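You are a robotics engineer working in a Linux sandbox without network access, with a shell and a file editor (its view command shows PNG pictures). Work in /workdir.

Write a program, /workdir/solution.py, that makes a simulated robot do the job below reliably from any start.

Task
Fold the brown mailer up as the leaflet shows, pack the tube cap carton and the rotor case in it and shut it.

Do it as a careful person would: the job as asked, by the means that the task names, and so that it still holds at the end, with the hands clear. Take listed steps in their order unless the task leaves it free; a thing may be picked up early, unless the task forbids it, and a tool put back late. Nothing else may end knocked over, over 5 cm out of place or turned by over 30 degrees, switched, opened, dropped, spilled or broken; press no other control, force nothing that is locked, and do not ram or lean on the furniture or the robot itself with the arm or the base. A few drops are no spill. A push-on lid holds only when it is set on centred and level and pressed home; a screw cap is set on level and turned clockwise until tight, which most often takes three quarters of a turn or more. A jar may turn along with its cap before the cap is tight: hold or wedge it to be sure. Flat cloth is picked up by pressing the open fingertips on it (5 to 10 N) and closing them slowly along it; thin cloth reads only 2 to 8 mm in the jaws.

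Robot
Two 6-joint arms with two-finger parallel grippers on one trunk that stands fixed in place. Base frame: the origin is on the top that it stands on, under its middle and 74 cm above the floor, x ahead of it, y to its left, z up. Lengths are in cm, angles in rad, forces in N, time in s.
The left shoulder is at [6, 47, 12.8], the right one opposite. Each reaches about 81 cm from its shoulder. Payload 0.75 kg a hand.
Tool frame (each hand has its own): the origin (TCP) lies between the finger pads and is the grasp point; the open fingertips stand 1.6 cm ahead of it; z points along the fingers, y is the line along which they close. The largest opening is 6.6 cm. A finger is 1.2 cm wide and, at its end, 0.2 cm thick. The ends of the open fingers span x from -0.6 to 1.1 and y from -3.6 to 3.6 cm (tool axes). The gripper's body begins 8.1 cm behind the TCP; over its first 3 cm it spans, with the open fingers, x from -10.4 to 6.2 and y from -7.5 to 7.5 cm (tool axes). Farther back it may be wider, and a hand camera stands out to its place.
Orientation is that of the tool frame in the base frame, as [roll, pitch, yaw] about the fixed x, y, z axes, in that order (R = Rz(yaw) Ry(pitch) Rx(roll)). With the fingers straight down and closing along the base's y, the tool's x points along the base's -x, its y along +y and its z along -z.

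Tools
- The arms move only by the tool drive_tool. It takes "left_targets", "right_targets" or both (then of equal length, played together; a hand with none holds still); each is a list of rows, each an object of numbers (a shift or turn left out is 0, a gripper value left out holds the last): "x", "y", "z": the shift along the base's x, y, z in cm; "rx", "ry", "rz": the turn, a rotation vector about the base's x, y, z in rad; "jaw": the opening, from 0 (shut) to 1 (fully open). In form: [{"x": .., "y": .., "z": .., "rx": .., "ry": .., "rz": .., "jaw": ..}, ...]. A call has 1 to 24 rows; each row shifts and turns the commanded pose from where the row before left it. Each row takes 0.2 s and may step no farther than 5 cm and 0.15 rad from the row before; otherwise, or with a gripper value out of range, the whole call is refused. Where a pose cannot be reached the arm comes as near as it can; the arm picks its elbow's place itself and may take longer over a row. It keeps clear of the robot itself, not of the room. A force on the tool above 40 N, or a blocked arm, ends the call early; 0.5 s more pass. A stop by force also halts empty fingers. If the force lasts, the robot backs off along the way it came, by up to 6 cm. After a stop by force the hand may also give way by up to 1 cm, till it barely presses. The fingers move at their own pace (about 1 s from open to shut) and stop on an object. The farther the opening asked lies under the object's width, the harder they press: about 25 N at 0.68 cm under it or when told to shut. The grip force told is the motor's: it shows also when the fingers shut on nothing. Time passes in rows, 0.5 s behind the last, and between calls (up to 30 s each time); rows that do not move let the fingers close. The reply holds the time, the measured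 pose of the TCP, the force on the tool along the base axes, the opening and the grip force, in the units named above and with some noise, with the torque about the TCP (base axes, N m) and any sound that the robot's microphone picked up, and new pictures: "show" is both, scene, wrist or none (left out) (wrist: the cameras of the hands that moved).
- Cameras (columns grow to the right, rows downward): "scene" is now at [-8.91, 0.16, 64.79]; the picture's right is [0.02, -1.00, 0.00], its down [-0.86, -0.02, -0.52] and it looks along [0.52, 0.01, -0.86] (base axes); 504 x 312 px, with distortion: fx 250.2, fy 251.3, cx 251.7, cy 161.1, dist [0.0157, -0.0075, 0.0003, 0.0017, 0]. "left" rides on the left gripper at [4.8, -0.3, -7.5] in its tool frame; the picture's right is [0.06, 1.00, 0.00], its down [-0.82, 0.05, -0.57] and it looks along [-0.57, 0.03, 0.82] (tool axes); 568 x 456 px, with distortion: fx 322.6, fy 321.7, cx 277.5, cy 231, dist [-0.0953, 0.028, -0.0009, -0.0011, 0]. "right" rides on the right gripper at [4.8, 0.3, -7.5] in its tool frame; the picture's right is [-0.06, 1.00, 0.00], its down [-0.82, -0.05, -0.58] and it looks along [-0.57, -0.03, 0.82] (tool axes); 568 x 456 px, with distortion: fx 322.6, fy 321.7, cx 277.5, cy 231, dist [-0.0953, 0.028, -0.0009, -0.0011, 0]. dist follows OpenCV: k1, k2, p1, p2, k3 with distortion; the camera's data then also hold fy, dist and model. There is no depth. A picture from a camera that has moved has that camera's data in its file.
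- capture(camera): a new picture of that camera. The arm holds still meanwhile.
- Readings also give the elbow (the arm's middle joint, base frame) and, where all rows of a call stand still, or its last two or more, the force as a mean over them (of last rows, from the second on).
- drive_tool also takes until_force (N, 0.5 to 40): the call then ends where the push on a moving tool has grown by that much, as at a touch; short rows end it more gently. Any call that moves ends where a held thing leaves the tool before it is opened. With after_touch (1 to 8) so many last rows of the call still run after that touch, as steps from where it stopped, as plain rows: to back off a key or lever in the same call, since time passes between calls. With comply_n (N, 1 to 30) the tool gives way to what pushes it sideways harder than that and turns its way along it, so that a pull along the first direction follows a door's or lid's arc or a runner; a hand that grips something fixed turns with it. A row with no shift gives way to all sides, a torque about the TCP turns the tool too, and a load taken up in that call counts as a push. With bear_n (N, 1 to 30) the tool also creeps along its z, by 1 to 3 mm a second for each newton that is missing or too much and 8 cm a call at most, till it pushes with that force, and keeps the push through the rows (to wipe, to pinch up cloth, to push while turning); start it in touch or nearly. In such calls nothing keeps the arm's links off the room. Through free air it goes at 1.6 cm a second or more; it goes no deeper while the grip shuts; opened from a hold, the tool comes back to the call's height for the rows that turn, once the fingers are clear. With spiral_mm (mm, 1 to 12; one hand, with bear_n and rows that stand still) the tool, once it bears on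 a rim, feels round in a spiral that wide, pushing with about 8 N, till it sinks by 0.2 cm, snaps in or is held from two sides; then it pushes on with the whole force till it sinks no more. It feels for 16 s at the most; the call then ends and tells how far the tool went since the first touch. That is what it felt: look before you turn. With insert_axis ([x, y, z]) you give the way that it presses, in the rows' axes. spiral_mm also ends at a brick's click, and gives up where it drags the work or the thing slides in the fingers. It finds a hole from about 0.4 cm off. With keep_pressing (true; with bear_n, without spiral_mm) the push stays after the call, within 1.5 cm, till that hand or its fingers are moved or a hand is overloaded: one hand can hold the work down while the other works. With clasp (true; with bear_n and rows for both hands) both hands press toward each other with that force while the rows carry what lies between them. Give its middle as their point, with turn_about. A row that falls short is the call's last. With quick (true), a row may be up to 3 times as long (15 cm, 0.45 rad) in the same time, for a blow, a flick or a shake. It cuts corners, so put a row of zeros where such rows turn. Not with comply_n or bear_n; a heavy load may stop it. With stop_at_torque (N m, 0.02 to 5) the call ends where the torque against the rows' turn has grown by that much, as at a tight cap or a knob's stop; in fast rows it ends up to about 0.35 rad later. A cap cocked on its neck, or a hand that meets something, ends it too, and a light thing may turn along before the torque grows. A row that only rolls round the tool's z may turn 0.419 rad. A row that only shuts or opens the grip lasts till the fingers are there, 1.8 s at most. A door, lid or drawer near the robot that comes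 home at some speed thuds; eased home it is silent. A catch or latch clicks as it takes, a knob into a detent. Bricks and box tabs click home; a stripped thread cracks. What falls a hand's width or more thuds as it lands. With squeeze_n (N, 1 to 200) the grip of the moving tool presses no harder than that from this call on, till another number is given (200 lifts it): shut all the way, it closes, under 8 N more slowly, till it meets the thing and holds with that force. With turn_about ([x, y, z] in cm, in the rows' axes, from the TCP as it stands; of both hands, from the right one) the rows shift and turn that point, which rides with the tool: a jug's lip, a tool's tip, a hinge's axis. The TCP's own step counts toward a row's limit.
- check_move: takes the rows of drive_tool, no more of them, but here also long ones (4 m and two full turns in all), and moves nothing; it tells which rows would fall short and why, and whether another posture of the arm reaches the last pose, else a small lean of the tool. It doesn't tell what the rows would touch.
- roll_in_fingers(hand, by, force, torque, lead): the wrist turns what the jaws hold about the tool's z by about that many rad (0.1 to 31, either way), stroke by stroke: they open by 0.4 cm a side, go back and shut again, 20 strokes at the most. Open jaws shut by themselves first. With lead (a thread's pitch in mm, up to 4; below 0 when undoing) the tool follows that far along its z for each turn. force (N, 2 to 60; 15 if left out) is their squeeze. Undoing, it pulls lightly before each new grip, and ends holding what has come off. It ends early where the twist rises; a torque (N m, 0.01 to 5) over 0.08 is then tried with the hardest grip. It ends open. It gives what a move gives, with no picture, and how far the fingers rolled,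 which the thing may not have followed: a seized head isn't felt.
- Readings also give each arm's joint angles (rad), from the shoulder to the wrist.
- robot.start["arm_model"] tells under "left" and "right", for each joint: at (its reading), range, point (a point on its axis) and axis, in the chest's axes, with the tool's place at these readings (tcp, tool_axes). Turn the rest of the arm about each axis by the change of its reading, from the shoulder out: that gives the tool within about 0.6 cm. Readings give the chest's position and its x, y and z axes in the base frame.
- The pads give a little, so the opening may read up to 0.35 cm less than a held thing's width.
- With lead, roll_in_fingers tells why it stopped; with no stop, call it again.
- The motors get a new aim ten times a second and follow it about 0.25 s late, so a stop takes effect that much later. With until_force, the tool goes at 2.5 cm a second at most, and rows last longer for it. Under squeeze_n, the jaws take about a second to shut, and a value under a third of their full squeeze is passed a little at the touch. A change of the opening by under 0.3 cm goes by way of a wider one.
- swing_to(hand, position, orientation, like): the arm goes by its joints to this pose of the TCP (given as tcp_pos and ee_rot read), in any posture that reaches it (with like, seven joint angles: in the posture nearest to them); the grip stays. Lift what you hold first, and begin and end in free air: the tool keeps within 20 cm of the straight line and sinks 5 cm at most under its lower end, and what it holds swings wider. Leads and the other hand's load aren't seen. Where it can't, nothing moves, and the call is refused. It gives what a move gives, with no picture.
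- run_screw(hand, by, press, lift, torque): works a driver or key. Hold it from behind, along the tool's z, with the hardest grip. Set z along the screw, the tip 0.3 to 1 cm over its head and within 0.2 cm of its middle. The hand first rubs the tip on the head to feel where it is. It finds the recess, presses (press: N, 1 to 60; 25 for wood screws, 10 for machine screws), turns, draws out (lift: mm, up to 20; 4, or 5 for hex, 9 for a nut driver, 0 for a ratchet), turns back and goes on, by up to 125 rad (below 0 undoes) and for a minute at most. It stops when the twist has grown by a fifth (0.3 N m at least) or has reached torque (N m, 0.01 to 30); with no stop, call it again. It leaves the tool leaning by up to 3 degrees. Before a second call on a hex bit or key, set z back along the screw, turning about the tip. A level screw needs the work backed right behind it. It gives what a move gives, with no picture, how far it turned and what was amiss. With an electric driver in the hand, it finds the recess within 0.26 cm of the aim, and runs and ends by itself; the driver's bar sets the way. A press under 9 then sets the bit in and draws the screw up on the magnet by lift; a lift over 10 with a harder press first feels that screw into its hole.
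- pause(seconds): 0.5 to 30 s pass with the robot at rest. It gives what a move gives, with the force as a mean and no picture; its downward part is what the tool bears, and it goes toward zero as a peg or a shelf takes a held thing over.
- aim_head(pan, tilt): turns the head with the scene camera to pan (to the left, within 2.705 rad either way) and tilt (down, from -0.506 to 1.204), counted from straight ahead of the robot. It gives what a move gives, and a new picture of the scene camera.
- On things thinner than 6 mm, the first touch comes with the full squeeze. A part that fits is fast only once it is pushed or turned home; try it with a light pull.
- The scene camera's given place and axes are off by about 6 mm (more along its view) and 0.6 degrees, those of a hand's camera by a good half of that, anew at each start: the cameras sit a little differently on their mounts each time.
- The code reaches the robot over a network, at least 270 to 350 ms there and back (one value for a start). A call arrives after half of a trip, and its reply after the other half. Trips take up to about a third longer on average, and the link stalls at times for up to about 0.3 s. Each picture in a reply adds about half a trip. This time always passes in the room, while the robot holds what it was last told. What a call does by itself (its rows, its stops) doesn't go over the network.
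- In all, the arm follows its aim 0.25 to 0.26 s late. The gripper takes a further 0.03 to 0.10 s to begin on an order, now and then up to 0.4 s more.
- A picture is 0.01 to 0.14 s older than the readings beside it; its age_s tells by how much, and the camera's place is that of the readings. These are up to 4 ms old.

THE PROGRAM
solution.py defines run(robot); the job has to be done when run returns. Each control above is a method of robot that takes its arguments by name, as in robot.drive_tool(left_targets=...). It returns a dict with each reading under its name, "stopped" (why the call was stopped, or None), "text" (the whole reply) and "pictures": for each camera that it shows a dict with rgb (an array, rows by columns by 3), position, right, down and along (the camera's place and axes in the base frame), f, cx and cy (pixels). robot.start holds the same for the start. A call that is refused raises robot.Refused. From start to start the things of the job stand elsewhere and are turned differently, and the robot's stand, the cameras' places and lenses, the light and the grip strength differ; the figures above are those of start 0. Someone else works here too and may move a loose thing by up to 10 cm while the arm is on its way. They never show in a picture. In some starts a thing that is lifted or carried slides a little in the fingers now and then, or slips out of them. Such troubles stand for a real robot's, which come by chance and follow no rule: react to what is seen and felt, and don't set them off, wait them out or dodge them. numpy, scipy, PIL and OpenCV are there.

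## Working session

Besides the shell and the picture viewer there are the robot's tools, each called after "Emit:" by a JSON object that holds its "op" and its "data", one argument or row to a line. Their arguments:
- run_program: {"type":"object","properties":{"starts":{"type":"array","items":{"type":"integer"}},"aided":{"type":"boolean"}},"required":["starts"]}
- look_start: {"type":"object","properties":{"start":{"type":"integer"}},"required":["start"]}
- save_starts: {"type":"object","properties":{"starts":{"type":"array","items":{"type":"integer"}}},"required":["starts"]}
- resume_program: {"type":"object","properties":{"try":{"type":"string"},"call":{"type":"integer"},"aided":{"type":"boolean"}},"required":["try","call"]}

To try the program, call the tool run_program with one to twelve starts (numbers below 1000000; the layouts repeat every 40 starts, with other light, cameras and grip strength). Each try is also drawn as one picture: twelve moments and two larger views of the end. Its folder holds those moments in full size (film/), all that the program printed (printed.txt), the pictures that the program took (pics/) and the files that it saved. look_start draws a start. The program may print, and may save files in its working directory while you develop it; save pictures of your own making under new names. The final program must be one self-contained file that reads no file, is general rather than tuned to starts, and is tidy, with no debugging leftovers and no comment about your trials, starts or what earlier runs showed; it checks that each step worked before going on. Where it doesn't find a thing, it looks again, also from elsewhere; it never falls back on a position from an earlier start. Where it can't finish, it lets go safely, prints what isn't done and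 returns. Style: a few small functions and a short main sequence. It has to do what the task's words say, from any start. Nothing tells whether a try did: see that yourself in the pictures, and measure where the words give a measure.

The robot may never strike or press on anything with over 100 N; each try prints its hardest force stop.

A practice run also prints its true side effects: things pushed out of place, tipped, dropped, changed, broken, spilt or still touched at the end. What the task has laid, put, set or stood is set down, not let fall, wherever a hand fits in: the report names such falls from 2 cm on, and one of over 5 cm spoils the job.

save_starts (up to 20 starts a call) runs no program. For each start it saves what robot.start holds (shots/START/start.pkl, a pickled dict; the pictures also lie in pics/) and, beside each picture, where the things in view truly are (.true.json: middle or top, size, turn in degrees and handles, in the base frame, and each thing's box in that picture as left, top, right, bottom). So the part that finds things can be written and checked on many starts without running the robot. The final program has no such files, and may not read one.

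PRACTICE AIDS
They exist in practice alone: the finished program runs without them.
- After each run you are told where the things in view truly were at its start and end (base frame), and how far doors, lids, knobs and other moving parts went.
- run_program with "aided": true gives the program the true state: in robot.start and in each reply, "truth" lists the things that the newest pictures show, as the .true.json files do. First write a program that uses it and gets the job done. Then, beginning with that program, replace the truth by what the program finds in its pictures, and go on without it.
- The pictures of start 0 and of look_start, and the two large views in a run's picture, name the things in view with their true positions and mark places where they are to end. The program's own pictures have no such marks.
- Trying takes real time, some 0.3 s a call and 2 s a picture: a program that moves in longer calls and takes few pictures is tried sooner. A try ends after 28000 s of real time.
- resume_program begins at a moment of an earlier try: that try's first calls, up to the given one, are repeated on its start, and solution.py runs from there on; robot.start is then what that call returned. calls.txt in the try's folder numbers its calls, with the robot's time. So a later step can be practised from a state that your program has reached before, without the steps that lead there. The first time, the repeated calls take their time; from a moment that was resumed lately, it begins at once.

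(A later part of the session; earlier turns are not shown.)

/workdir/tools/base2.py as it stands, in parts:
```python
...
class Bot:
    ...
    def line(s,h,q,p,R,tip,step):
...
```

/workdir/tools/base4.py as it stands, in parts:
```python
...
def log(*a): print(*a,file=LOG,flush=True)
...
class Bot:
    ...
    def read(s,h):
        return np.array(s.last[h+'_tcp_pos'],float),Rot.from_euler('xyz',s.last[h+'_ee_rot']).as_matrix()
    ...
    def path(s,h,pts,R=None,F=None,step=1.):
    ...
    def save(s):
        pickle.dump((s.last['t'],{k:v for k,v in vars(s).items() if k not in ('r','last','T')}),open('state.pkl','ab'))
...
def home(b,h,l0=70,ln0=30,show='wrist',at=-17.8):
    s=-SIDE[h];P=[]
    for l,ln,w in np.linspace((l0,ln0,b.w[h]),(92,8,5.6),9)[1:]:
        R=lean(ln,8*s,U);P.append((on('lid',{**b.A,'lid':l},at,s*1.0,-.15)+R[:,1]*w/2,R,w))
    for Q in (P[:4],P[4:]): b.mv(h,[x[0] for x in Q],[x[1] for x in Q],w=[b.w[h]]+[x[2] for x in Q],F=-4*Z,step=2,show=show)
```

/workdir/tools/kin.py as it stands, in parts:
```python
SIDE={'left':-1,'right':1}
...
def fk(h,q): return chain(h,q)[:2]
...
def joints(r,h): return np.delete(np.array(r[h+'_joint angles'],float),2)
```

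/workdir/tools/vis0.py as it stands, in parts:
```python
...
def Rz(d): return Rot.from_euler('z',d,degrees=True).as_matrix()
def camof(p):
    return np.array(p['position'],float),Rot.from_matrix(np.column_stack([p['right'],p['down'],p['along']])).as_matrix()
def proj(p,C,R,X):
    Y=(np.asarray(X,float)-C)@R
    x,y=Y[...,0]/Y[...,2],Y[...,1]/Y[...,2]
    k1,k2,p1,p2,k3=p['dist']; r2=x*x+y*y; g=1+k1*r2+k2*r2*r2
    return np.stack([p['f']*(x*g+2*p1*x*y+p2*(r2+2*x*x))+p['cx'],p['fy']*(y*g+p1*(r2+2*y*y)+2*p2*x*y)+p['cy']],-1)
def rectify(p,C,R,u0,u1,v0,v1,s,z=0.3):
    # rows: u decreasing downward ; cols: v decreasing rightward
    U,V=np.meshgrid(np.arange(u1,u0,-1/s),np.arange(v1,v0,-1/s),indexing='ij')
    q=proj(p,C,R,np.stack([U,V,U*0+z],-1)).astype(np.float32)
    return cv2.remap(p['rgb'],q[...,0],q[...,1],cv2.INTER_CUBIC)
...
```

View /workdir/runs/059_start37/film.png

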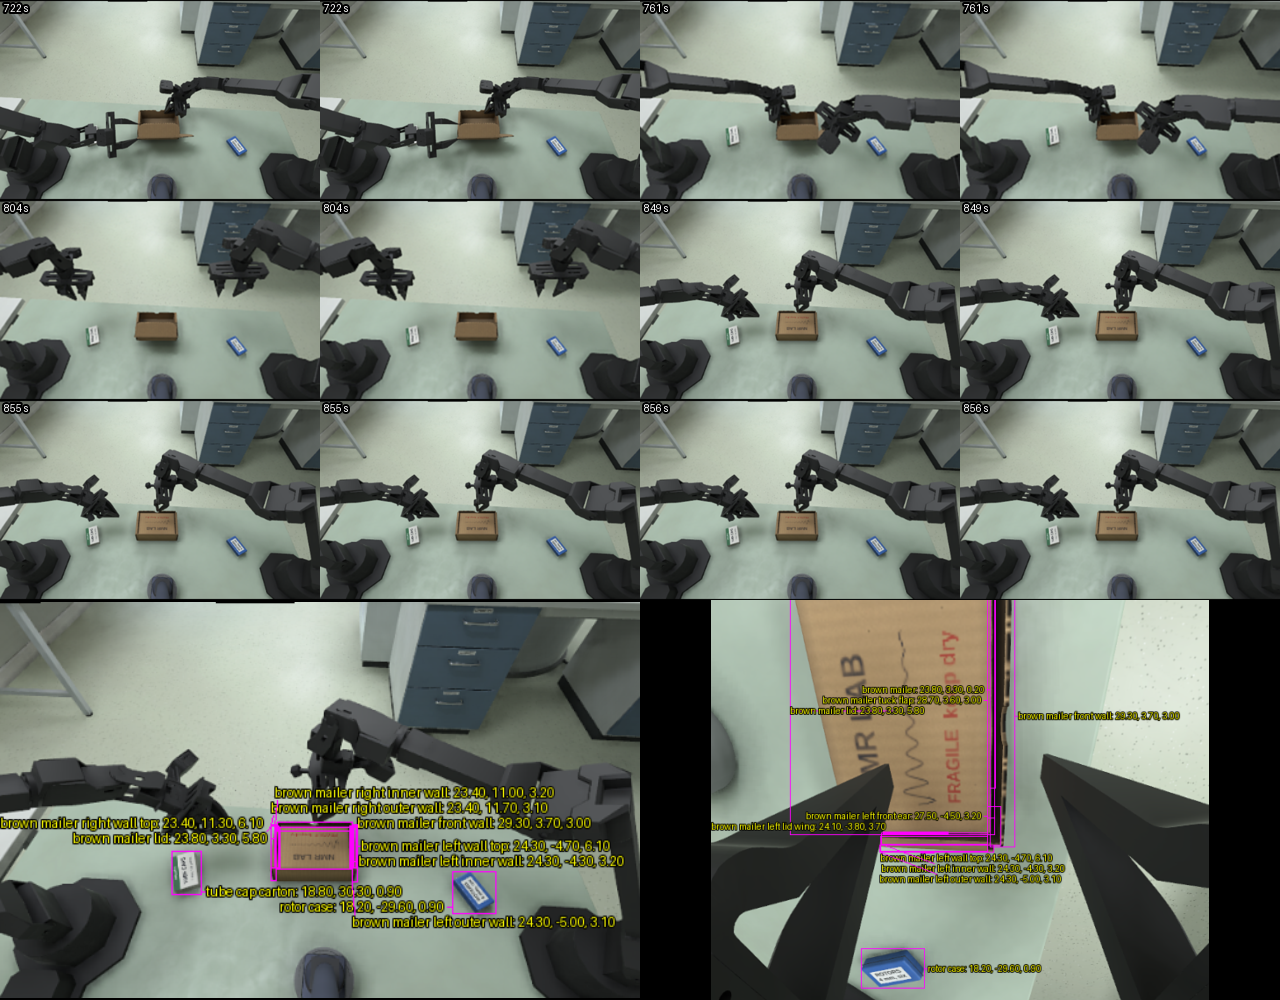

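```bash
cd /workdir
for d in runs/0*; do echo $d $(stat -c %y $d/film.png | cut -c9-19) $(tail -1 $d/calls.txt | cut -c1-30) $(ls $d/pics | grep -c png); done | sed -n '1,70p' | awk '{print}' | cut -c6-90
```

```text
002_start1 3
004_start23 01 00:00:00 18 26.7 s capture 11
005_start28 01 00:00:00 23 44.9 s drive_tool 15
006_start28 01 00:00:00 14 26.8 s drive_tool 14
007_start28 01 00:00:00 20 36.3 s drive_tool 13
008_start1 01 00:00:00 21 34.0 s drive_tool 11
009_start10 01 00:00:00 85 282.0 s drive_tool 51
009_start37 01 00:00:00 80 245.8 s drive_tool 45
010_start10 01 00:00:00 94 201.0 s drive_tool 3
010_start37 01 00:00:00 94 202.1 s drive_tool 3
011_start37 01 00:00:00 24 45.8 s drive_tool 12
012_start37 01 00:00:00 24 45.0 s drive_tool 12
013_start37 01 00:00:00 19 60.2 s capture 11
014_start37 01 00:00:00 5 11.0 s capture 4
015_start37 01 00:00:00 21 48.7 s drive_tool 21
016_start37 01 00:00:00 24 54.4 s drive_tool 18
017_start37 01 00:00:00 26 56.2 s drive_tool 18
018_start37 01 00:00:00 127 192.9 s capture 23
019_start37 01 00:00:00 28 87.0 s capture 19
020_start37 01 00:00:00 28 89.2 s capture 26
021_start37 01 00:00:00 16 36.1 s drive_tool 14
022_start37 01 00:00:00 24 57.0 s drive_tool 19
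023_start37 01 00:00:00 35 139.9 s capture 16
024_start37 01 00:00:00 33 136.6 s capture 16
025_start37 01 00:00:00 23 57.5 s drive_tool 8
026_start37 01 00:00:00 47 123.4 s drive_tool 17
027_start37 01 00:00:00 72 203.9 s capture 18
028_start37 01 00:00:00 10 22.4 s capture 6
029_start37 01 00:00:00 30 72.5 s capture 10
030_start37 01 00:00:00 51 128.1 s drive_tool 12
031_start37 01 00:00:00 54 131.7 s drive_tool 10
032_start37 01 00:00:00 72 164.4 s capture 6
033_start37 01 00:00:00 88 207.9 s drive_tool 21
034_start37 01 00:00:00 80 180.6 s drive_tool 12
035_start37 01 00:00:00 90 212.9 s drive_tool 23
036_start37 01 00:00:00 142 373.3 s drive_tool 18
037_start37 01 00:00:00 171 445.9 s drive_tool 29
038_start37 01 00:00:00 176 451.8 s drive_tool 13
039_start37 01 00:00:00 162 416.8 s drive_tool 8
040_start37 01 00:00:00 184 469.1 s drive_tool 14
041_start37 01 00:00:00 175 445.1 s capture 5
042_start37 01 00:00:00 71 188.5 s capture 15
043_start37 01 00:00:00 71 187.8 s capture 15
044_start37 01 00:00:00 83 339.7 s capture 18
045_start37 01 00:00:00 186 474.2 s drive_tool 14
046_start37 01 00:00:00 187 476.8 s drive_tool 14
047_start37 01 00:00:00 189 481.6 s drive_tool 13
048_start37 01 00:00:00 192 485.5 s drive_tool 16
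049_start37 01 00:00:00 192 483.9 s drive_tool 10
050_start37 01 00:00:00 195 489.7 s drive_tool 13
051_start37 01 00:00:00 209 521.4 s drive_tool 11
052_start37 01 00:00:00 19 48.2 s capture 14
053_start37 01 00:00:00 243 616.0 s drive_tool 18
054_start37 01 00:00:00 256 648.9 s drive_tool 12
055_start37 01 00:00:00 282 723.5 s drive_tool 11
056_start37 01 00:00:00 316 813.2 s drive_tool 10
057_start37 01 00:00:00 297 759.3 s capture 4
058_start37 01 00:00:00 325 837.4 s drive_tool 16
059_start37 01 00:00:00 332 855.5 s capture 8stat: cannot statx 'runs/002_start1/film.png': No such file or directory
tail: cannot open 'runs/002_start1/calls.txt' for reading: No such file or directory
```

```bash
cd /workdir; cat tools/vis0.py tools/flat.py tools/calib.py; ls tools
```

```text
import numpy as np, cv2, pickle
from scipy.spatial.transform import Rotation as Rot
from scipy.optimize import least_squares
np.set_printoptions(precision=2,suppress=True,linewidth=200)
def Rz(d): return Rot.from_euler('z',d,degrees=True).as_matrix()
def camof(p):
    return np.array(p['position'],float),Rot.from_matrix(np.column_stack([p['right'],p['down'],p['along']])).as_matrix()
def proj(p,C,R,X):
    Y=(np.asarray(X,float)-C)@R
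    x,y=Y[...,0]/Y[...,2],Y[...,1]/Y[...,2]
    k1,k2,p1,p2,k3=p['dist']; r2=x*x+y*y; g=1+k1*r2+k2*r2*r2
    return np.stack([p['f']*(x*g+2*p1*x*y+p2*(r2+2*x*x))+p['cx'],p['fy']*(y*g+p1*(r2+2*y*y)+2*p2*x*y)+p['cy']],-1)
def rectify(p,C,R,u0,u1,v0,v1,s,z=0.3):
    # rows: u decreasing downward ; cols: v decreasing rightward
    U,V=np.meshgrid(np.arange(u1,u0,-1/s),np.arange(v1,v0,-1/s),indexing='ij')
    q=proj(p,C,R,np.stack([U,V,U*0+z],-1)).astype(np.float32)
    return cv2.remap(p['rgb'],q[...,0],q[...,1],cv2.INTER_CUBIC)
def grid(im,u1,v1,s):
    im=im.copy()
    for u in range(int(u1),-40,-1):
        r=int(round((u1-u)*s))
        if r<im.shape[0]:
            cv2.putText(im,str(u),(0,r+4),0,0.4,(0,0,255),1)
            for v in range(int(v1),-40,-1):
                c=int(round((v1-v)*s))
                if c<im.shape[1]:
                    cv2.circle(im,(c,r),1,(0,0,255),-1)
                    if u==int(u1): cv2.putText(im,str(v),(c-8,12),0,0.4,(0,0,255),1)
    return im
import sys;sys.path.insert(0,'/workdir/tools')
from vis0 import *
from scipy.ndimage import map_coordinates, gaussian_filter1d
HALF=np.array([(11,1.05),(11,8.0),(10.8,8.05),(10.65,10.2),(9.2,12.7),(5.7,12.7),(5.35,12.35),(5.2,12.35),(5.2,14.25),(4.85,14.25),(4.55,20.5),(0.9,20.5),(0.9,20.7),(-.9,20.7),(-.9,20.5),(-4.55,20.5),(-4.85,14.25),(-5.2,14.25),(-5.2,12.35),(-5.35,12.35),(-5.7,12.7),(-9.2,12.7),(-10.65,10.2),(-10.8,8.05),(-11.3,7.6),(-11.9,9.0),(-12.9,10.3),(-14.2,11.3),(-15.7,12.1),(-18.6,12.1),(-20.4,7.4),(-21.1,7.3),(-21.1,6.9),(-24.6,6.85),(-25.8,6.2),(-26.3,5.0),(-26.3,0)])
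def samples(half,ds=0.5):
    P=[];N=[];I=[]
    for s in (1,-1):
        for i,(a,b) in enumerate(zip(half[:-1]*[1,s],half[1:]*[1,s])):
            L=np.linalg.norm(b-a)
            if L<1.2: continue
            t=(b-a)/L
            for d in np.arange(0.35,L-0.3,ds):
                P.append([*(a+t*d),0.3]);N.append([s*t[1],-s*t[0],0]);I.append((i,d/L))
    return np.array(P),np.array(N),np.array(I)
def measure(p,C,R,P,N,rng):
    g=p["rgb"].astype(np.float32); lum=g.mean(2); rr=(g[...,0]/(g[...,1]+1))[lum>70]; th=np.percentile(rr,[10,90]).mean(); f=g[...,0]-th*g[...,1]; H,W=f.shape
    T=np.cross(N,[0,0,1]);q=proj(p,C,R,P);t=proj(p,C,R,P+T*.1)-q;t/=np.linalg.norm(t,axis=1)[:,None]
    n=t[:,::-1]*[1,-1];n*=np.sign(((proj(p,C,R,P+N*.1)-q)*n).sum(1))[:,None]
    d=np.arange(-rng-5,rng+5.01,0.5)
    X=q[:,None,None]+d[None,:,None,None]*n[:,None,None]+np.arange(-2,3)[None,None,:,None]*t[:,None,None]
    ok=(X[...,0].min((1,2))>0)&(X[...,1].min((1,2))>0)&(X[...,0].max((1,2))<W-1)&(X[...,1].max((1,2))<H-1)&(((P-C)@R)[:,2]>3)
    F=map_coordinates(f,[X[...,1],X[...,0]],order=1).mean(2);Lm=map_coordinates(lum,[X[...,1],X[...,0]],order=1).mean(2)
    G=-gaussian_filter1d(F,2,axis=1,order=1,mode='nearest');k=G[:,10:-10].argmax(1)+10;i=np.arange(len(k))
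    a,b,c=G[i,k-1],G[i,k],G[i,k+1];off=d[k]+0.5*np.clip(0.5*(a-c)/(a-2*b+c-1e-9),-1,1)
    ok&=(F[i,k-8]>0.04*Lm[i,k-8])&(F[i,k+10]<-0.02*Lm[i,k+10])&(Lm[i,k+10]>0.55*Lm[i,k-8])&(k>10)&(k<len(d)-11)
    return ok,q+off[:,None]*n,n
def fitflat(p,C0,R0,tcp,half=HALF,rngs=(40,25,12,6,4,3)):
    P,N,I=samples(half);x=np.zeros(6)
    def pose(x):
        D=Rot.from_rotvec(x[3:]).as_matrix();return tcp+x[:3]+D@(C0-tcp),D@R0
    for rng in rngs:
        C,R=pose(x)
        Pz=P.copy();facing=((C-P)*N).sum(1)>0;Pz[facing,2]=0.15
        ok,Q,n=measure(p,C,R,Pz,N,rng)
        f=lambda x:np.r_[((proj(p,*pose(x),Pz[ok])-Q[ok])*n[ok]).sum(1),x[:3]*.3,x[3:]*3]
        s=least_squares(f,x,loss='cauchy',f_scale=max(rng/6,0.6));x=s.x
    cov=np.linalg.inv(s.jac.T@s.jac)
    return x,pose(x),(Pz[ok],N[ok],I[ok],Q[ok],n[ok]),np.median(abs(s.fun[:-6])) if ok.any() else 9,np.sqrt(np.diag(cov))
if __name__=='__main__':
  exec(open('/workdir/tools/kin.py').read())
  out=[]
  for run in ('009_start37','009_start10'):
    st,data=pickle.load(open(f'/workdir/runs/{run}/data.pkl','rb'))
    T={t['name']:t for t in st['truth']};c=np.array(T['brown mailer']['centre'])*[1,1,0];M=Rz(T['brown mailer']['yaw']-90)
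    for h,cmd,r in data:
        if not r.get('pictures'): continue
        p=r['pictures'][h];C,R=camof(p);tcp=M.T@(np.array(r[h+'_tcp_pos'])-c)
        x,ps,obs,med,sd=fitflat(p,M.T@(C-c),M.T@R,tcp)
        Rt=Rot.from_euler('xyz',r[h+'_ee_rot']).as_matrix()
        print(h[0],len(obs[0]),f'{med:.2f}',M@x[:3],np.degrees(M@x[3:]).round(1),'tool',np.degrees(Rt.T@M@x[3:]).round(1),joints(r,h).round(1),sd[:3].max().round(2))
        out.append((run,h,r,c,M,x,ps,obs,med,sd))
  pickle.dump(out,open('/workdir/v/flat.pkl','wb'))
import sys;sys.path.insert(0,'/workdir/tools')
from flat import *
exec(open('/workdir/tools/kin.py').read())
out=pickle.load(open('/workdir/v/flat.pkl','rb'))
def grav(h,q):
    P,R,pts,ax=chain(h,q)
    ms=[((pts[1]+pts[2])/2,0.8,2),((pts[2]+pts[3])/2,0.8,3),(P-12*R[:,2]-1.5*R[:,0],0.9,6)]
    t=np.zeros(6)
    for p,m,n in ms: t[:n]+=np.cross(ax,(p-pts)/100)[:n,2]*-9.81*m
    return t
for run in ('009_start37','009_start10'):
  for h in SIDE:
    D=[o for o in out if o[0]==run and o[1]==h and len(o[7][0])>40]
    pre=[]
    for _,_,r,c,M,x,ps,obs,med,sd in D:
        p=np.array(r[h+'_tcp_pos']);R=Rot.from_euler('xyz',r[h+'_ee_rot']).as_matrix();q=ik(h,p,R,joints(r,h))
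        C,Rc=camof(r['pictures'][h]); pre.append((q,R.T@(C-p),R.T@Rc,grav(h,q)))
    mt=np.mean([a[1] for a in pre],0);mR=Rot.from_matrix([a[2] for a in pre]).mean().as_matrix()
    for mode in (0,1):
      def cam(x,k):
        q,_,_,g=pre[k];p,R=fk(h,q+x[:6]+mode*x[15:21]*g)
        C=p+R@(mt+x[6:9]);Rc=R@Rot.from_rotvec(x[9:12]).as_matrix()@mR
        M=D[k][4]@rz(x[14]);return M.T@(C-D[k][3]-[x[12],x[13],0]),M.T@Rc
      def f(x):
        e=[((proj(d[2]['pictures'][h],*cam(x,k),d[7][0])-d[7][3])*d[7][4]).sum(1) for k,d in enumerate(D)]
        return np.r_[np.concatenate(e),x[:6]*30,x[6:9]*3,x[9:12]*100,x[12:14]*200,x[14]*1000,x[15:]*50]
      s=least_squares(f,np.zeros(21),loss='soft_l1');x=s.x
      E=[]
      for k,d in enumerate(D):
        C,R=cam(x,k);C1,R1=d[6];t=mR.T@(np.array([0,0,1.6])-mt)
        if d[9][:3].max()<0.15:E.append(C+R@t-C1-R1@t)
      print(run,h,len(D),mode,'px',np.median(abs(s.fun)).round(2),'dq',np.degrees(x[:6]),'mount',x[6:9],np.degrees(x[9:12]),'g',np.degrees(x[15:]),'tip sd',np.sqrt(np.mean(np.square(E),0)))
base0.py
base1.py
base2.py
base3.py
base4.py
calib.py
dry.py
flat.py
geo.py
handview.py
ident.py
ident2.py
ident3.py
kin.py
l.sh
last.sh
mont.py
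outline.py
plan.py
st.py
tab.py
vis0.py
```

```bash
cd /workdir; python3 - <<'E'
from PIL import Image, ImageDraw
W,H=252,156
im=Image.new('RGB',(W*6,H*7))
for i in range(40):
    a=Image.open(f'shots/{i}/pics/000_scene.png').resize((W,H),Image.LANCZOS);ImageDraw.Draw(a).text((2,2),str(i),fill=(255,0,0));im.paste(a,(i%6*W,i//6*H))
im.save('v/a.png')
import json
S={}
for i in range(40):
    for t in json.load(open(f'shots/{i}/pics/000_scene.true.json'))['things']:
        if not t['name'].startswith('brown mailer ') : S.setdefault(t['name'],[]).append(tuple(t.get('size',())))
for k,v in S.items(): print(k,len(v),set(v))
E
```

```text
brown mailer 40 {(16.6, 10.3, 0.3)}
tube cap carton 40 {(8.0, 4.8, 1.8)}
rotor case 40 {(7.2, 4.4, 1.8)}
mailer leaflet 3 {(42.0, 19.3, 26.5)}
```

View /workdir/v/a.png

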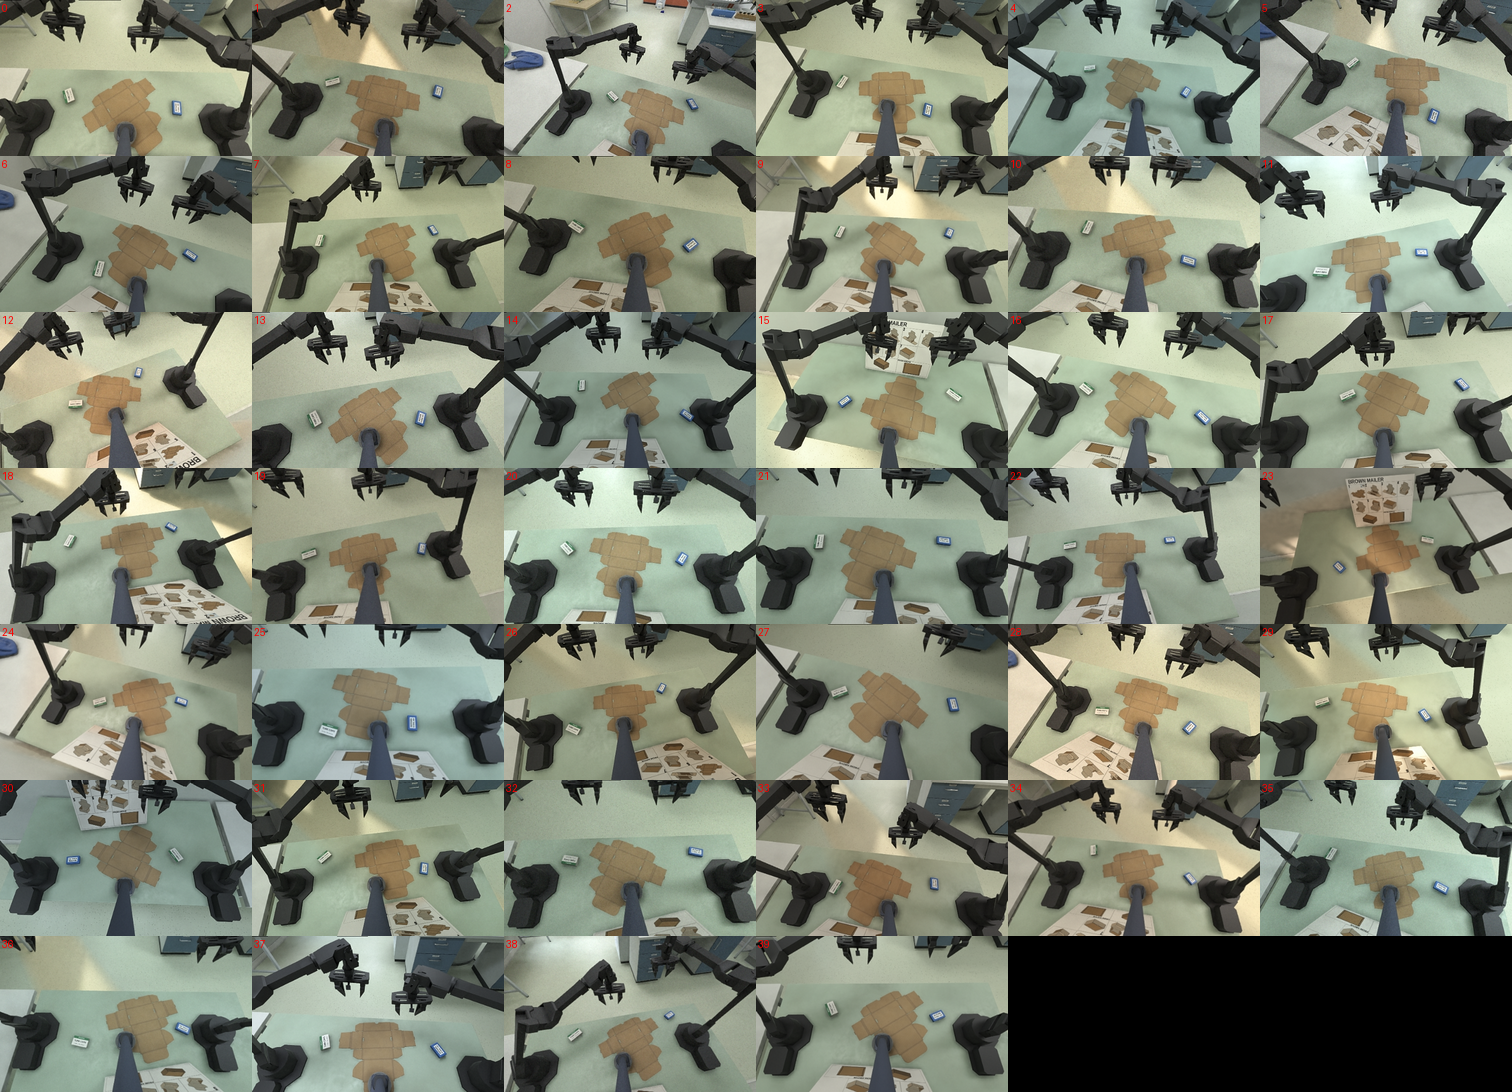

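```bash
cd /workdir; cat > /tmp/q.py <<'E'
import sys;sys.path.insert(0,'tools')
from flat import *
import json
exec(open('tools/kin.py').read())
rows=[]
for i in range(40):
    s=pickle.load(open(f'shots/{i}/start.pkl','rb'));p=s['pictures']['scene'];C,R=camof(p)
    T={t['name']:t for t in json.load(open(f'shots/{i}/pics/000_scene.true.json'))['things']};m=T['brown mailer'];c=np.array(m['centre']);M=Rz(m['yaw']-90)
    g=cv2.GaussianBlur(p['rgb'].astype(np.float32),(0,0),1.5)+1
    def col(P):
        q=proj(p,C,R,c+np.array(P)@M.T).round().astype(int);x=g[q[:,1].clip(0,311),q[:,0].clip(0,503)];return np.median(np.log(x[:,0]/x[:,1])),np.median(np.log(x[:,1]/x[:,2])),np.median(x[:,1])
    a=col([(u,v,0) for u in(-2,0,2) for v in (-17,-5,0,5,17)]);b=col([(u,v,0) for u in(-9,9,0) for v in (-24,24)])
    e=max(np.linalg.norm(fk(h,joints(s,h))[0]-s[h+'_tcp_pos']) for h in SIDE)
    loc=lambda n:(np.array(T[n]['centre'][:2]).round().astype(int).tolist(),(M.T@(T[n]['centre']-c))[:2].round().astype(int).tolist())
    print(i,'cam',C.round().astype(int),int(p['f']),'card %.2f %.2f %d table %.2f %.2f %d'%(*a,*b),'fk %.2f'%e,*loc('tube cap carton'),*loc('rotor case'))
print([k for k in s], s['pictures']['left'].keys())
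E
python3 /tmp/q.py | sed 's/  */ /g; s/, /,/g'; python3 - <<'E'
from PIL import Image
a=Image.open('/workdir/runs/058_start37/pics/389_right.png').crop((220,0,540,190)).resize((960,570),Image.NEAREST)
b=Image.open('/workdir/runs/058_start37/pics/370_right.png').crop((130,0,370,190)).resize((720,570),Image.NEAREST)
im=Image.new('RGB',(1680,570));im.paste(a,(0,0));im.paste(b,(960,0));im.save('/workdir/v/a.png')
E
```

```text
0 cam [-9 0 65] 250 card 0.18 0.37 141 table -0.05 0.18 190 fk 0.07 [18,31] [19,22] [13,-26] [-19,-22]
1 cam [-9 1 65] 242 card 0.20 0.35 116 table -0.06 0.17 152 fk 0.07 [20,35] [0,30] [26,-26] [9,-30]
2 cam [-9 3 66] 202 card 0.16 0.28 134 table -0.08 0.11 167 fk 0.05 [19,26] [-4,27] [32,-27] [11,-25]
3 cam [-10 1 64] 215 card 0.17 0.38 138 table -0.06 0.19 189 fk 0.06 [11,31] [5,32] [4,-23] [-15,-19]
4 cam [-10 1 64] 196 card 0.07 0.26 124 table -0.17 0.09 172 fk 0.08 [23,38] [-12,30] [14,-32] [4,-38]
5 cam [-10 2 64] 215 card 0.16 0.28 130 table -0.09 0.12 171 fk 0.06 [18,36] [4,36] [3,-20] [-26,-14]
6 cam [-9 3 65] 236 card 0.17 0.33 112 table -0.09 0.14 154 fk 0.10 [2,22] [-27,12] [27,-23] [10,-26]
7 cam [-10 0 64] 203 card 0.19 0.40 132 table -0.07 0.21 178 fk 0.07 [20,38] [16,42] [23,-41] [-6,-33]
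8 cam [-10 1 64] 250 card 0.20 0.38 109 table -0.06 0.20 154 fk 0.07 [14,35] [18,27] [15,-26] [-17,-22]
9 cam [-10 0 64] 202 card 0.17 0.34 138 table -0.06 0.17 179 fk 0.10 [22,31] [-16,33] [26,-42] [27,-26]
10 cam [-10 1 64] 242 card 0.16 0.34 139 table -0.08 0.15 185 fk 0.08 [20,30] [12,27] [5,-26] [-21,-20]
11 cam [-9 -2 65] 226 card 0.10 0.27 159 table -0.13 0.09 207 fk 0.06 [14,29] [-8,25] [11,-29] [-5,-33]
12 cam [-11 -2 64] 213 card 0.24 0.38 139 table 0.00 0.19 190 fk 0.06 [17,20] [-11,18] [22,-24] [16,-18]
13 cam [-9 -1 64] 246 card 0.16 0.30 133 table -0.07 0.12 169 fk 0.08 [15,26] [12,24] [5,-28] [-19,-21]
14 cam [-10 0 64] 204 card 0.12 0.28 110 table -0.13 0.11 154 fk 0.09 [24,36] [20,28] [5,-34] [-35,-20]
15 cam [-9 1 65] 233 card 0.14 0.35 140 table -0.11 0.17 185 fk 0.06 [31,-35] [-22,29] [15,28] [2,-31]
16 cam [-10 1 64] 243 card 0.13 0.33 154 table -0.10 0.16 200 fk 0.07 [16,34] [-17,27] [13,-32] [7,-35]
17 cam [-9 -1 64] 259 card 0.15 0.33 130 table -0.09 0.14 190 fk 0.06 [25,18] [-14,20] [25,-47] [22,-33]
18 cam [-10 -1 64] 218 card 0.16 0.31 121 table -0.10 0.12 173 fk 0.06 [27,29] [4,40] [28,-38] [3,-28]
19 cam [-10 -1 64] 216 card 0.19 0.34 112 table -0.07 0.16 151 fk 0.12 [18,34] [6,32] [7,-33] [-7,-35]
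20 cam [-10 0 64] 243 card 0.09 0.29 156 table -0.14 0.12 193 fk 0.08 [22,33] [-5,33] [14,-31] [0,-32]
21 cam [-10 0 64] 257 card 0.12 0.30 121 table -0.12 0.13 158 fk 0.07 [20,35] [-9,30] [22,-32] [16,-32]
22 cam [-10 -1 64] 198 card 0.16 0.29 125 table -0.10 0.12 160 fk 0.07 [23,39] [0,31] [17,-30] [5,-38]
23 cam [-10 -1 64] 209 card 0.26 0.40 109 table -0.01 0.21 137 fk 0.07 [23,-36] [-6,29] [13,24] [0,-31]
24 cam [-10 2 64] 206 card 0.21 0.34 130 table -0.03 0.13 178 fk 0.09 [8,25] [0,29] [24,-24] [-11,-21]
25 cam [-10 0 64] 264 card 0.08 0.22 130 table -0.17 0.05 164 fk 0.06 [1,23] [-26,14] [4,-16] [-14,-24]
26 cam [-10 -1 64] 207 card 0.22 0.39 114 table -0.05 0.20 148 fk 0.08 [4,30] [-16,32] [20,-30] [5,-26]
27 cam [-10 2 64] 260 card 0.17 0.31 120 table -0.08 0.14 151 fk 0.10 [12,31] [-16,22] [22,-27] [17,-27]
28 cam [-10 2 64] 215 card 0.23 0.40 144 table -0.01 0.21 189 fk 0.07 [5,27] [-20,22] [10,-25] [-13,-29]
29 cam [-10 -1 64] 227 card 0.21 0.39 161 table -0.03 0.22 191 fk 0.05 [23,34] [-8,31] [7,-26] [-6,-32]
30 cam [-10 0 64] 240 card 0.10 0.24 112 table -0.16 0.07 147 fk 0.10 [19,-28] [-17,24] [15,29] [12,-26]
31 cam [-10 -1 64] 216 card 0.19 0.37 119 table -0.09 0.18 164 fk 0.09 [22,31] [6,39] [7,-30] [-13,-20]
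32 cam [-10 0 64] 257 card 0.12 0.30 125 table -0.12 0.12 166 fk 0.07 [18,32] [-12,28] [21,-35] [20,-31]
33 cam [-9 1 65] 216 card 0.26 0.38 103 table -0.01 0.19 137 fk 0.09 [8,32] [-16,20] [18,-26] [10,-33]
34 cam [-10 1 64] 201 card 0.21 0.34 126 table -0.04 0.17 164 fk 0.08 [26,34] [17,26] [13,-32] [-17,-33]
35 cam [-10 1 64] 230 card 0.08 0.28 136 table -0.15 0.11 184 fk 0.09 [19,39] [18,32] [8,-27] [-17,-25]
36 cam [-10 0 63] 241 card 0.09 0.28 135 table -0.15 0.10 182 fk 0.03 [0,23] [-7,36] [8,-31] [-14,-19]
37 cam [-8 0 65] 253 card 0.12 0.24 131 table -0.12 0.07 174 fk 0.07 [19,30] [-1,28] [18,-30] [-7,-31]
38 cam [-9 -2 65] 200 card 0.16 0.28 120 table -0.09 0.11 164 fk 0.07 [23,28] [18,31] [24,-39] [-1,-33]
39 cam [-10 0 64] 249 card 0.16 0.31 124 table -0.09 0.13 164 fk 0.07 [19,28] [19,26] [15,-29] [-15,-21]
['stopped','text','t','left_tcp_pos','left_ee_rot','left_contact_force','left_ft_torque','left_grip_width','left_gripper_force','left_joint angles','left_elbow','right_tcp_pos','right_ee_rot','right_contact_force','right_ft_torque','right_grip_width','right_gripper_force','right_joint angles','right_elbow','chest position','chest axes','head pan,tilt','pictures','arm_model'] dict_keys(['position','right','down','along','f','cx','cy','fy','dist','model','age_s','rgb'])
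```

View /workdir/v/a.png

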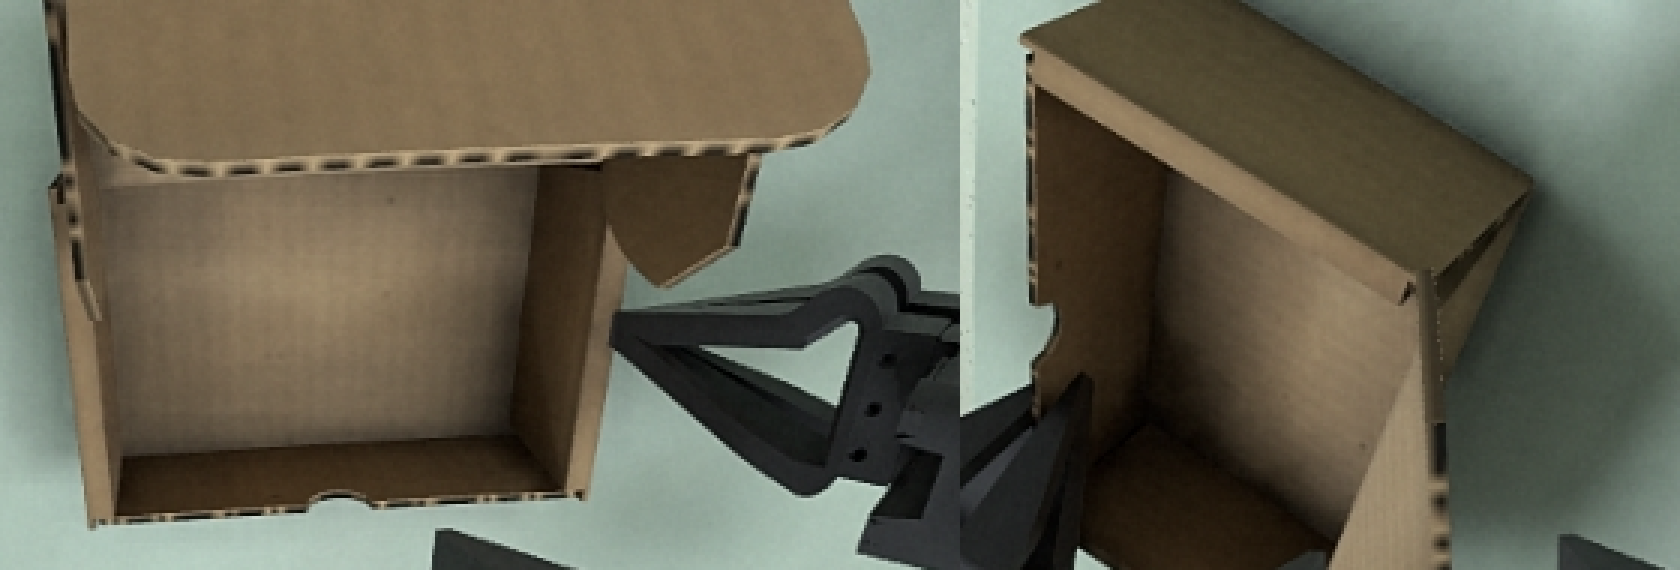

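```bash
cd /workdir; cat > /tmp/q.py <<'E'
import sys;sys.path.insert(0,'tools')
from flat import *
import json
from PIL import Image
tiles=[]
for i in range(40):
    s=pickle.load(open(f'shots/{i}/start.pkl','rb'));p=s['pictures']['scene'];C,R=camof(p)
    T={t['name']:t for t in json.load(open(f'shots/{i}/pics/000_scene.true.json'))['things']};m=T['brown mailer']
    im=rectify(p,C,R,-20,55,-45,45,2,z=0).copy()
    for x in (25,31.5): cv2.line(im,(50,int((55-x)*2)),(130,int((55-x)*2)),(255,0,0),1)
    cv2.putText(im,f"{i}",(2,12),0,.45,(255,255,0),1);tiles.append(im)
Image.fromarray(np.vstack([np.hstack(tiles[k:k+8]) for k in range(0,40,8)])).save('v/a.png')
E
python3 /tmp/q.py
```

```text
(no output)
```

View /workdir/v/a.png

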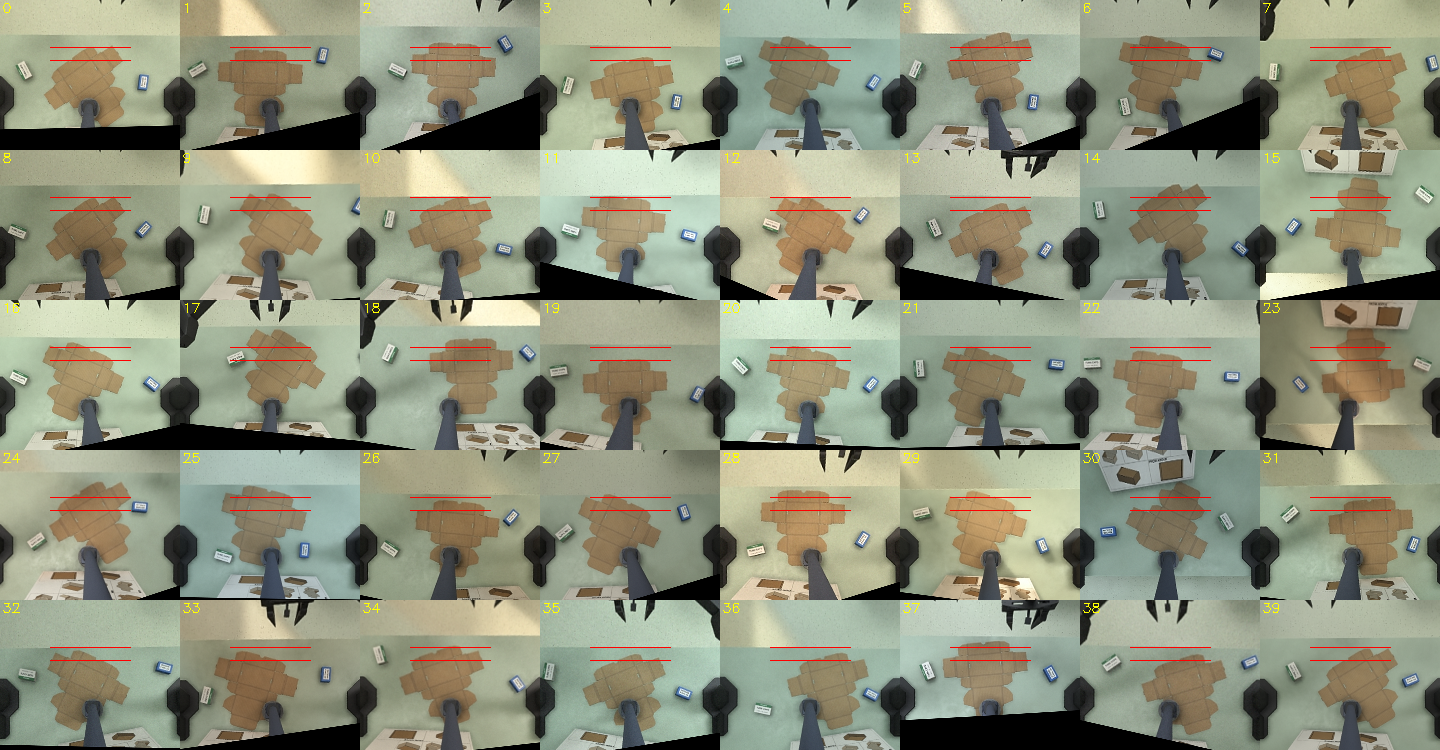

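```bash
cd /workdir; for r in 033 034 035 036 052 053 054 055; do echo "== $r"; sed -n '/^def run/,/^STATE/p' runs/${r}_start37/solution.py | grep -v '^STATE' | cut -c1-260; done; python3 - <<'E'
import json
for i in (15,23,30):
    for t in json.load(open(f'/workdir/shots/{i}/pics/000_scene.true.json'))['things']:
        if t['name'] in('mailer leaflet','brown mailer'): print(i,{k:v for k,v in t.items() if k in('name','centre','yaw','size')})
E
```

```text
== 033
def run(robot):
    b=begin(robot);sync(b,'scene')
    if DRY: b.A.update(front=72,wingL=18,innerL=21,innerR=21);b.c=np.array([22.1,3.1,0]);b.M=np.eye(3)
    h='left';H=Hinge([-16.5,7.2,.15],V)
    a0=b.A['wingL'];b.A['wingL']=43
    go(b,h,[-16,12,10],H.hand(20,1,-10),-1)
    press(b,'right',(-1.5,1),20,0,V)
    grab(b,h,H,a0,4.9,43,flip=1,side=-14,show='wrist')
    B=Hinge([-5.16,0,.15],-U)
    for a0,a1,w0,w1 in ((0,45,43,22),(45,90,22,0)):
        As=ramp(8,back=(a0,a1),wingL=(w0,w1));carry(b,h,'wingL',As,F=[4*B.normal(A['back']) for A in As],show='both')
    b.mv(h,b.at(h)[0],F=-10*Z+4*U)
    b.up('right',9,d=[7,-8,0]);b.jv('right',[3,-28,18],DOWN,show='scene')
    for a0,a1,l0,l1,F in ((90,128,0,0,-8*Z+2*U),(128,135,0,-45,-12*Z),(135,160,-45,-70,-10*Z)):
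        As=ramp(7,back=(a0,a1),lid=(l0,l1));carry(b,h,'wingL',As,F=F,show='both')
    carry(b,h,'wingL',ramp(12,back=(160,85),lid=(-70,-32)),F=-4*Z,show='both')
    leave(b,h,d=5,show='both')
== 034
def run(robot):
    b=begin(robot);sync(b,'scene')
    if DRY: b.A.update(front=72,wingL=18,innerL=21,innerR=21);b.c=np.array([22.1,3.1,0]);b.M=np.eye(3)
    h='left';H=Hinge([-16.5,7.2,.15],V)
    a0=b.A['wingL'];b.A['wingL']=43
    go(b,h,[-16,12,10],H.hand(20,1,-10),-1)
    press(b,'right',(-1.5,1),20,0,V)
    grab(b,h,H,a0,4.9,43,flip=1,side=-14,show='wrist')
    B=Hinge([-5.16,0,.15],-U)
    for a in (3,6,10,15,22,30):
        carry(b,h,'wingL',[dict(back=a)],F=2*B.normal(a),show='both')
== 035
def run(robot):
    b=begin(robot);sync(b,'scene')
    if DRY: b.A.update(front=72,wingL=18,innerL=21,innerR=21);b.c=np.array([22.1,3.1,0]);b.M=np.eye(3)
    press(b,'right',(-2,0),22,0,V)
    shift(b,np.array([32,0,0])-b.c,['right'],show='scene');sync(b)
    h='left';H=Hinge([-16.5,7.2,.15],V)
    a0=b.A['wingL'];b.A['wingL']=43
    go(b,h,[-16,12,10],H.hand(20,1,-10),-1)
    grab(b,h,H,a0,4.9,43,flip=1,side=-5,show='wrist')
    B=Hinge([-5.16,0,.15],-U)
    for a0,a1,w0,w1 in ((0,25,43,22),(25,55,22,8),(55,90,8,0)):
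        As=ramp(6,back=(a0,a1),wingL=(w0,w1));carry(b,h,'wingL',As,F=[3*B.normal(A['back']) for A in As],show='both')
        if a1==55: shift(b,[-6.5,0,0],['left','right'],show='scene')
    b.mv(h,b.at(h)[0],F=-10*Z+4*U)
    b.up('right',9,d=[7,0,0]);b.jv('right',[3,-28,18],DOWN,show='scene')
    for a0,a1,l0,l1,F in ((90,128,0,0,-8*Z+2*U),(128,135,0,-45,-12*Z),(135,160,-45,-70,-10*Z)):
        As=ramp(7,back=(a0,a1),lid=(l0,l1));carry(b,h,'wingL',As,F=F,show='both')
    carry(b,h,'wingL',ramp(12,back=(160,85),lid=(-70,-32)),F=-4*Z,show='both')
    leave(b,h,d=4,show='both')
== 036
def run(robot):
    b=begin(robot);sync(b,'scene')
    if DRY: b.A.update(front=70,back=79,lid=-28,flap=-20,wingL=8,innerL=21,innerR=21);b.c=np.array([21.3,1,0]);b.M=rot(Z,-6)
    press(b,'right',(0,-11.5),0,-30,-U)
    shift(b,[4.5,0,0],['right'],show='scene');sync(b)
    ear(b,'left','bearL',33,1,143);ear(b,'left','fearL',12,-1)
    b.up('right',10,d=[0,-6,0]);b.jv('right',[3,-28,18],DOWN,show='scene');sync(b)
    press(b,'left',(0,12.5),0,30,U)
    ear(b,'right','bearR',33,-1,143);ear(b,'right','fearR',12,1)
    b.up('left',10,d=[0,6,0]);b.jv('left',[3,28,18],DOWN,show='scene')
== 052
def run(robot):
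    b=begin(robot)
    clamp2(b,'left',np.array([2.5,20.5,0]),V,N=6,P=15,flip=-1,show='wrist')
    clamp2(b,'right',np.array([2.5,-20.5,0]),-V,N=9,P=16,flip=1,show='wrist')
== 053
def run(robot):
    b=begin(robot);h='right';s=-1
    sync(b,'scene');b.A.update(front=83,back=86,lid=-25,fearR=60,bearR=60,innerR=20)
    ridge(b,'left',1,ln=35)
    poke(b,h,'bearR',145);poke(b,h,'fearR',145)
    side_up(b,h,s);sync(b)
    break_top(b,h,s)

== 054
def run(robot):
    b=begin(robot);h='right';s=-1
    W=[(44,40,17,4,28,2),(80,62,24,4,28,1),(88,66,26,4,28,0),(91,80,30,4,25,0),(91,85,55,4,20,0),(91,85,72,4.2,10,0),(91,80,92,4.6,0,0)]
    roll_over(b,h,s,W)
    b.mv(h,[0,8*s,1.5],lean(0,0,V),w=[b.w[h],0],F=-3*Z,tail=3,show='wrist')
    p=b.now(h)
    for ln in (-8,-16):
        b.mv(h,p,lean(0,ln*s,V),F=-8*Z,tail=1,show='wrist')
    b.mv(h,[0,8*s,1.5],lean(0,0,V),w=[1.5,3],tail=3,show='wrist')
    b.mv(h,[0,8*s,9],w=3,show='wrist')

== 055
def run(robot):
    b=begin(robot)
    b.up('right',8,d=[0,-10,0]);b.up('left',8,d=[0,12,0],w=6.6);b.jv('left',[3,28,18],DOWN);b.jv('right',[3,-28,18],DOWN,show='scene')
    b.A.update(front=84,back=85,lid=-25,flap=-20,wingL=8,wingR=1,**{n+k:90 for n in ('outer','top','inner','fear','bear') for k in 'LR'});sync(b)
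    log('*',b.A['flap'])
    hold_front(b,'right')
    fold_flap(b,'left',flip=1,peak=128)
    fold_wing(b,'left',1)

15 {'name': 'brown mailer', 'centre': [13.2, -3.3, 0.2], 'size': [16.6, 10.3, 0.3], 'yaw': -97.0}
15 {'name': 'mailer leaflet', 'centre': [51.1, 1.3, 13.3], 'size': [42.0, 19.3, 26.5], 'yaw': -92.0}
23 {'name': 'brown mailer', 'centre': [14.8, -7.1, 0.2], 'size': [16.6, 10.3, 0.3], 'yaw': -86.0}
23 {'name': 'mailer leaflet', 'centre': [50.9, -8.8, 13.3], 'size': [42.0, 19.3, 26.5], 'yaw': -92.0}
30 {'name': 'brown mailer', 'centre': [14.4, 0.8, 0.2], 'size': [16.6, 10.3, 0.3], 'yaw': -116.0}
30 {'name': 'mailer leaflet', 'centre': [47.9, 9.6, 13.3], 'size': [42.0, 19.3, 26.5], 'yaw': -81.0}
```

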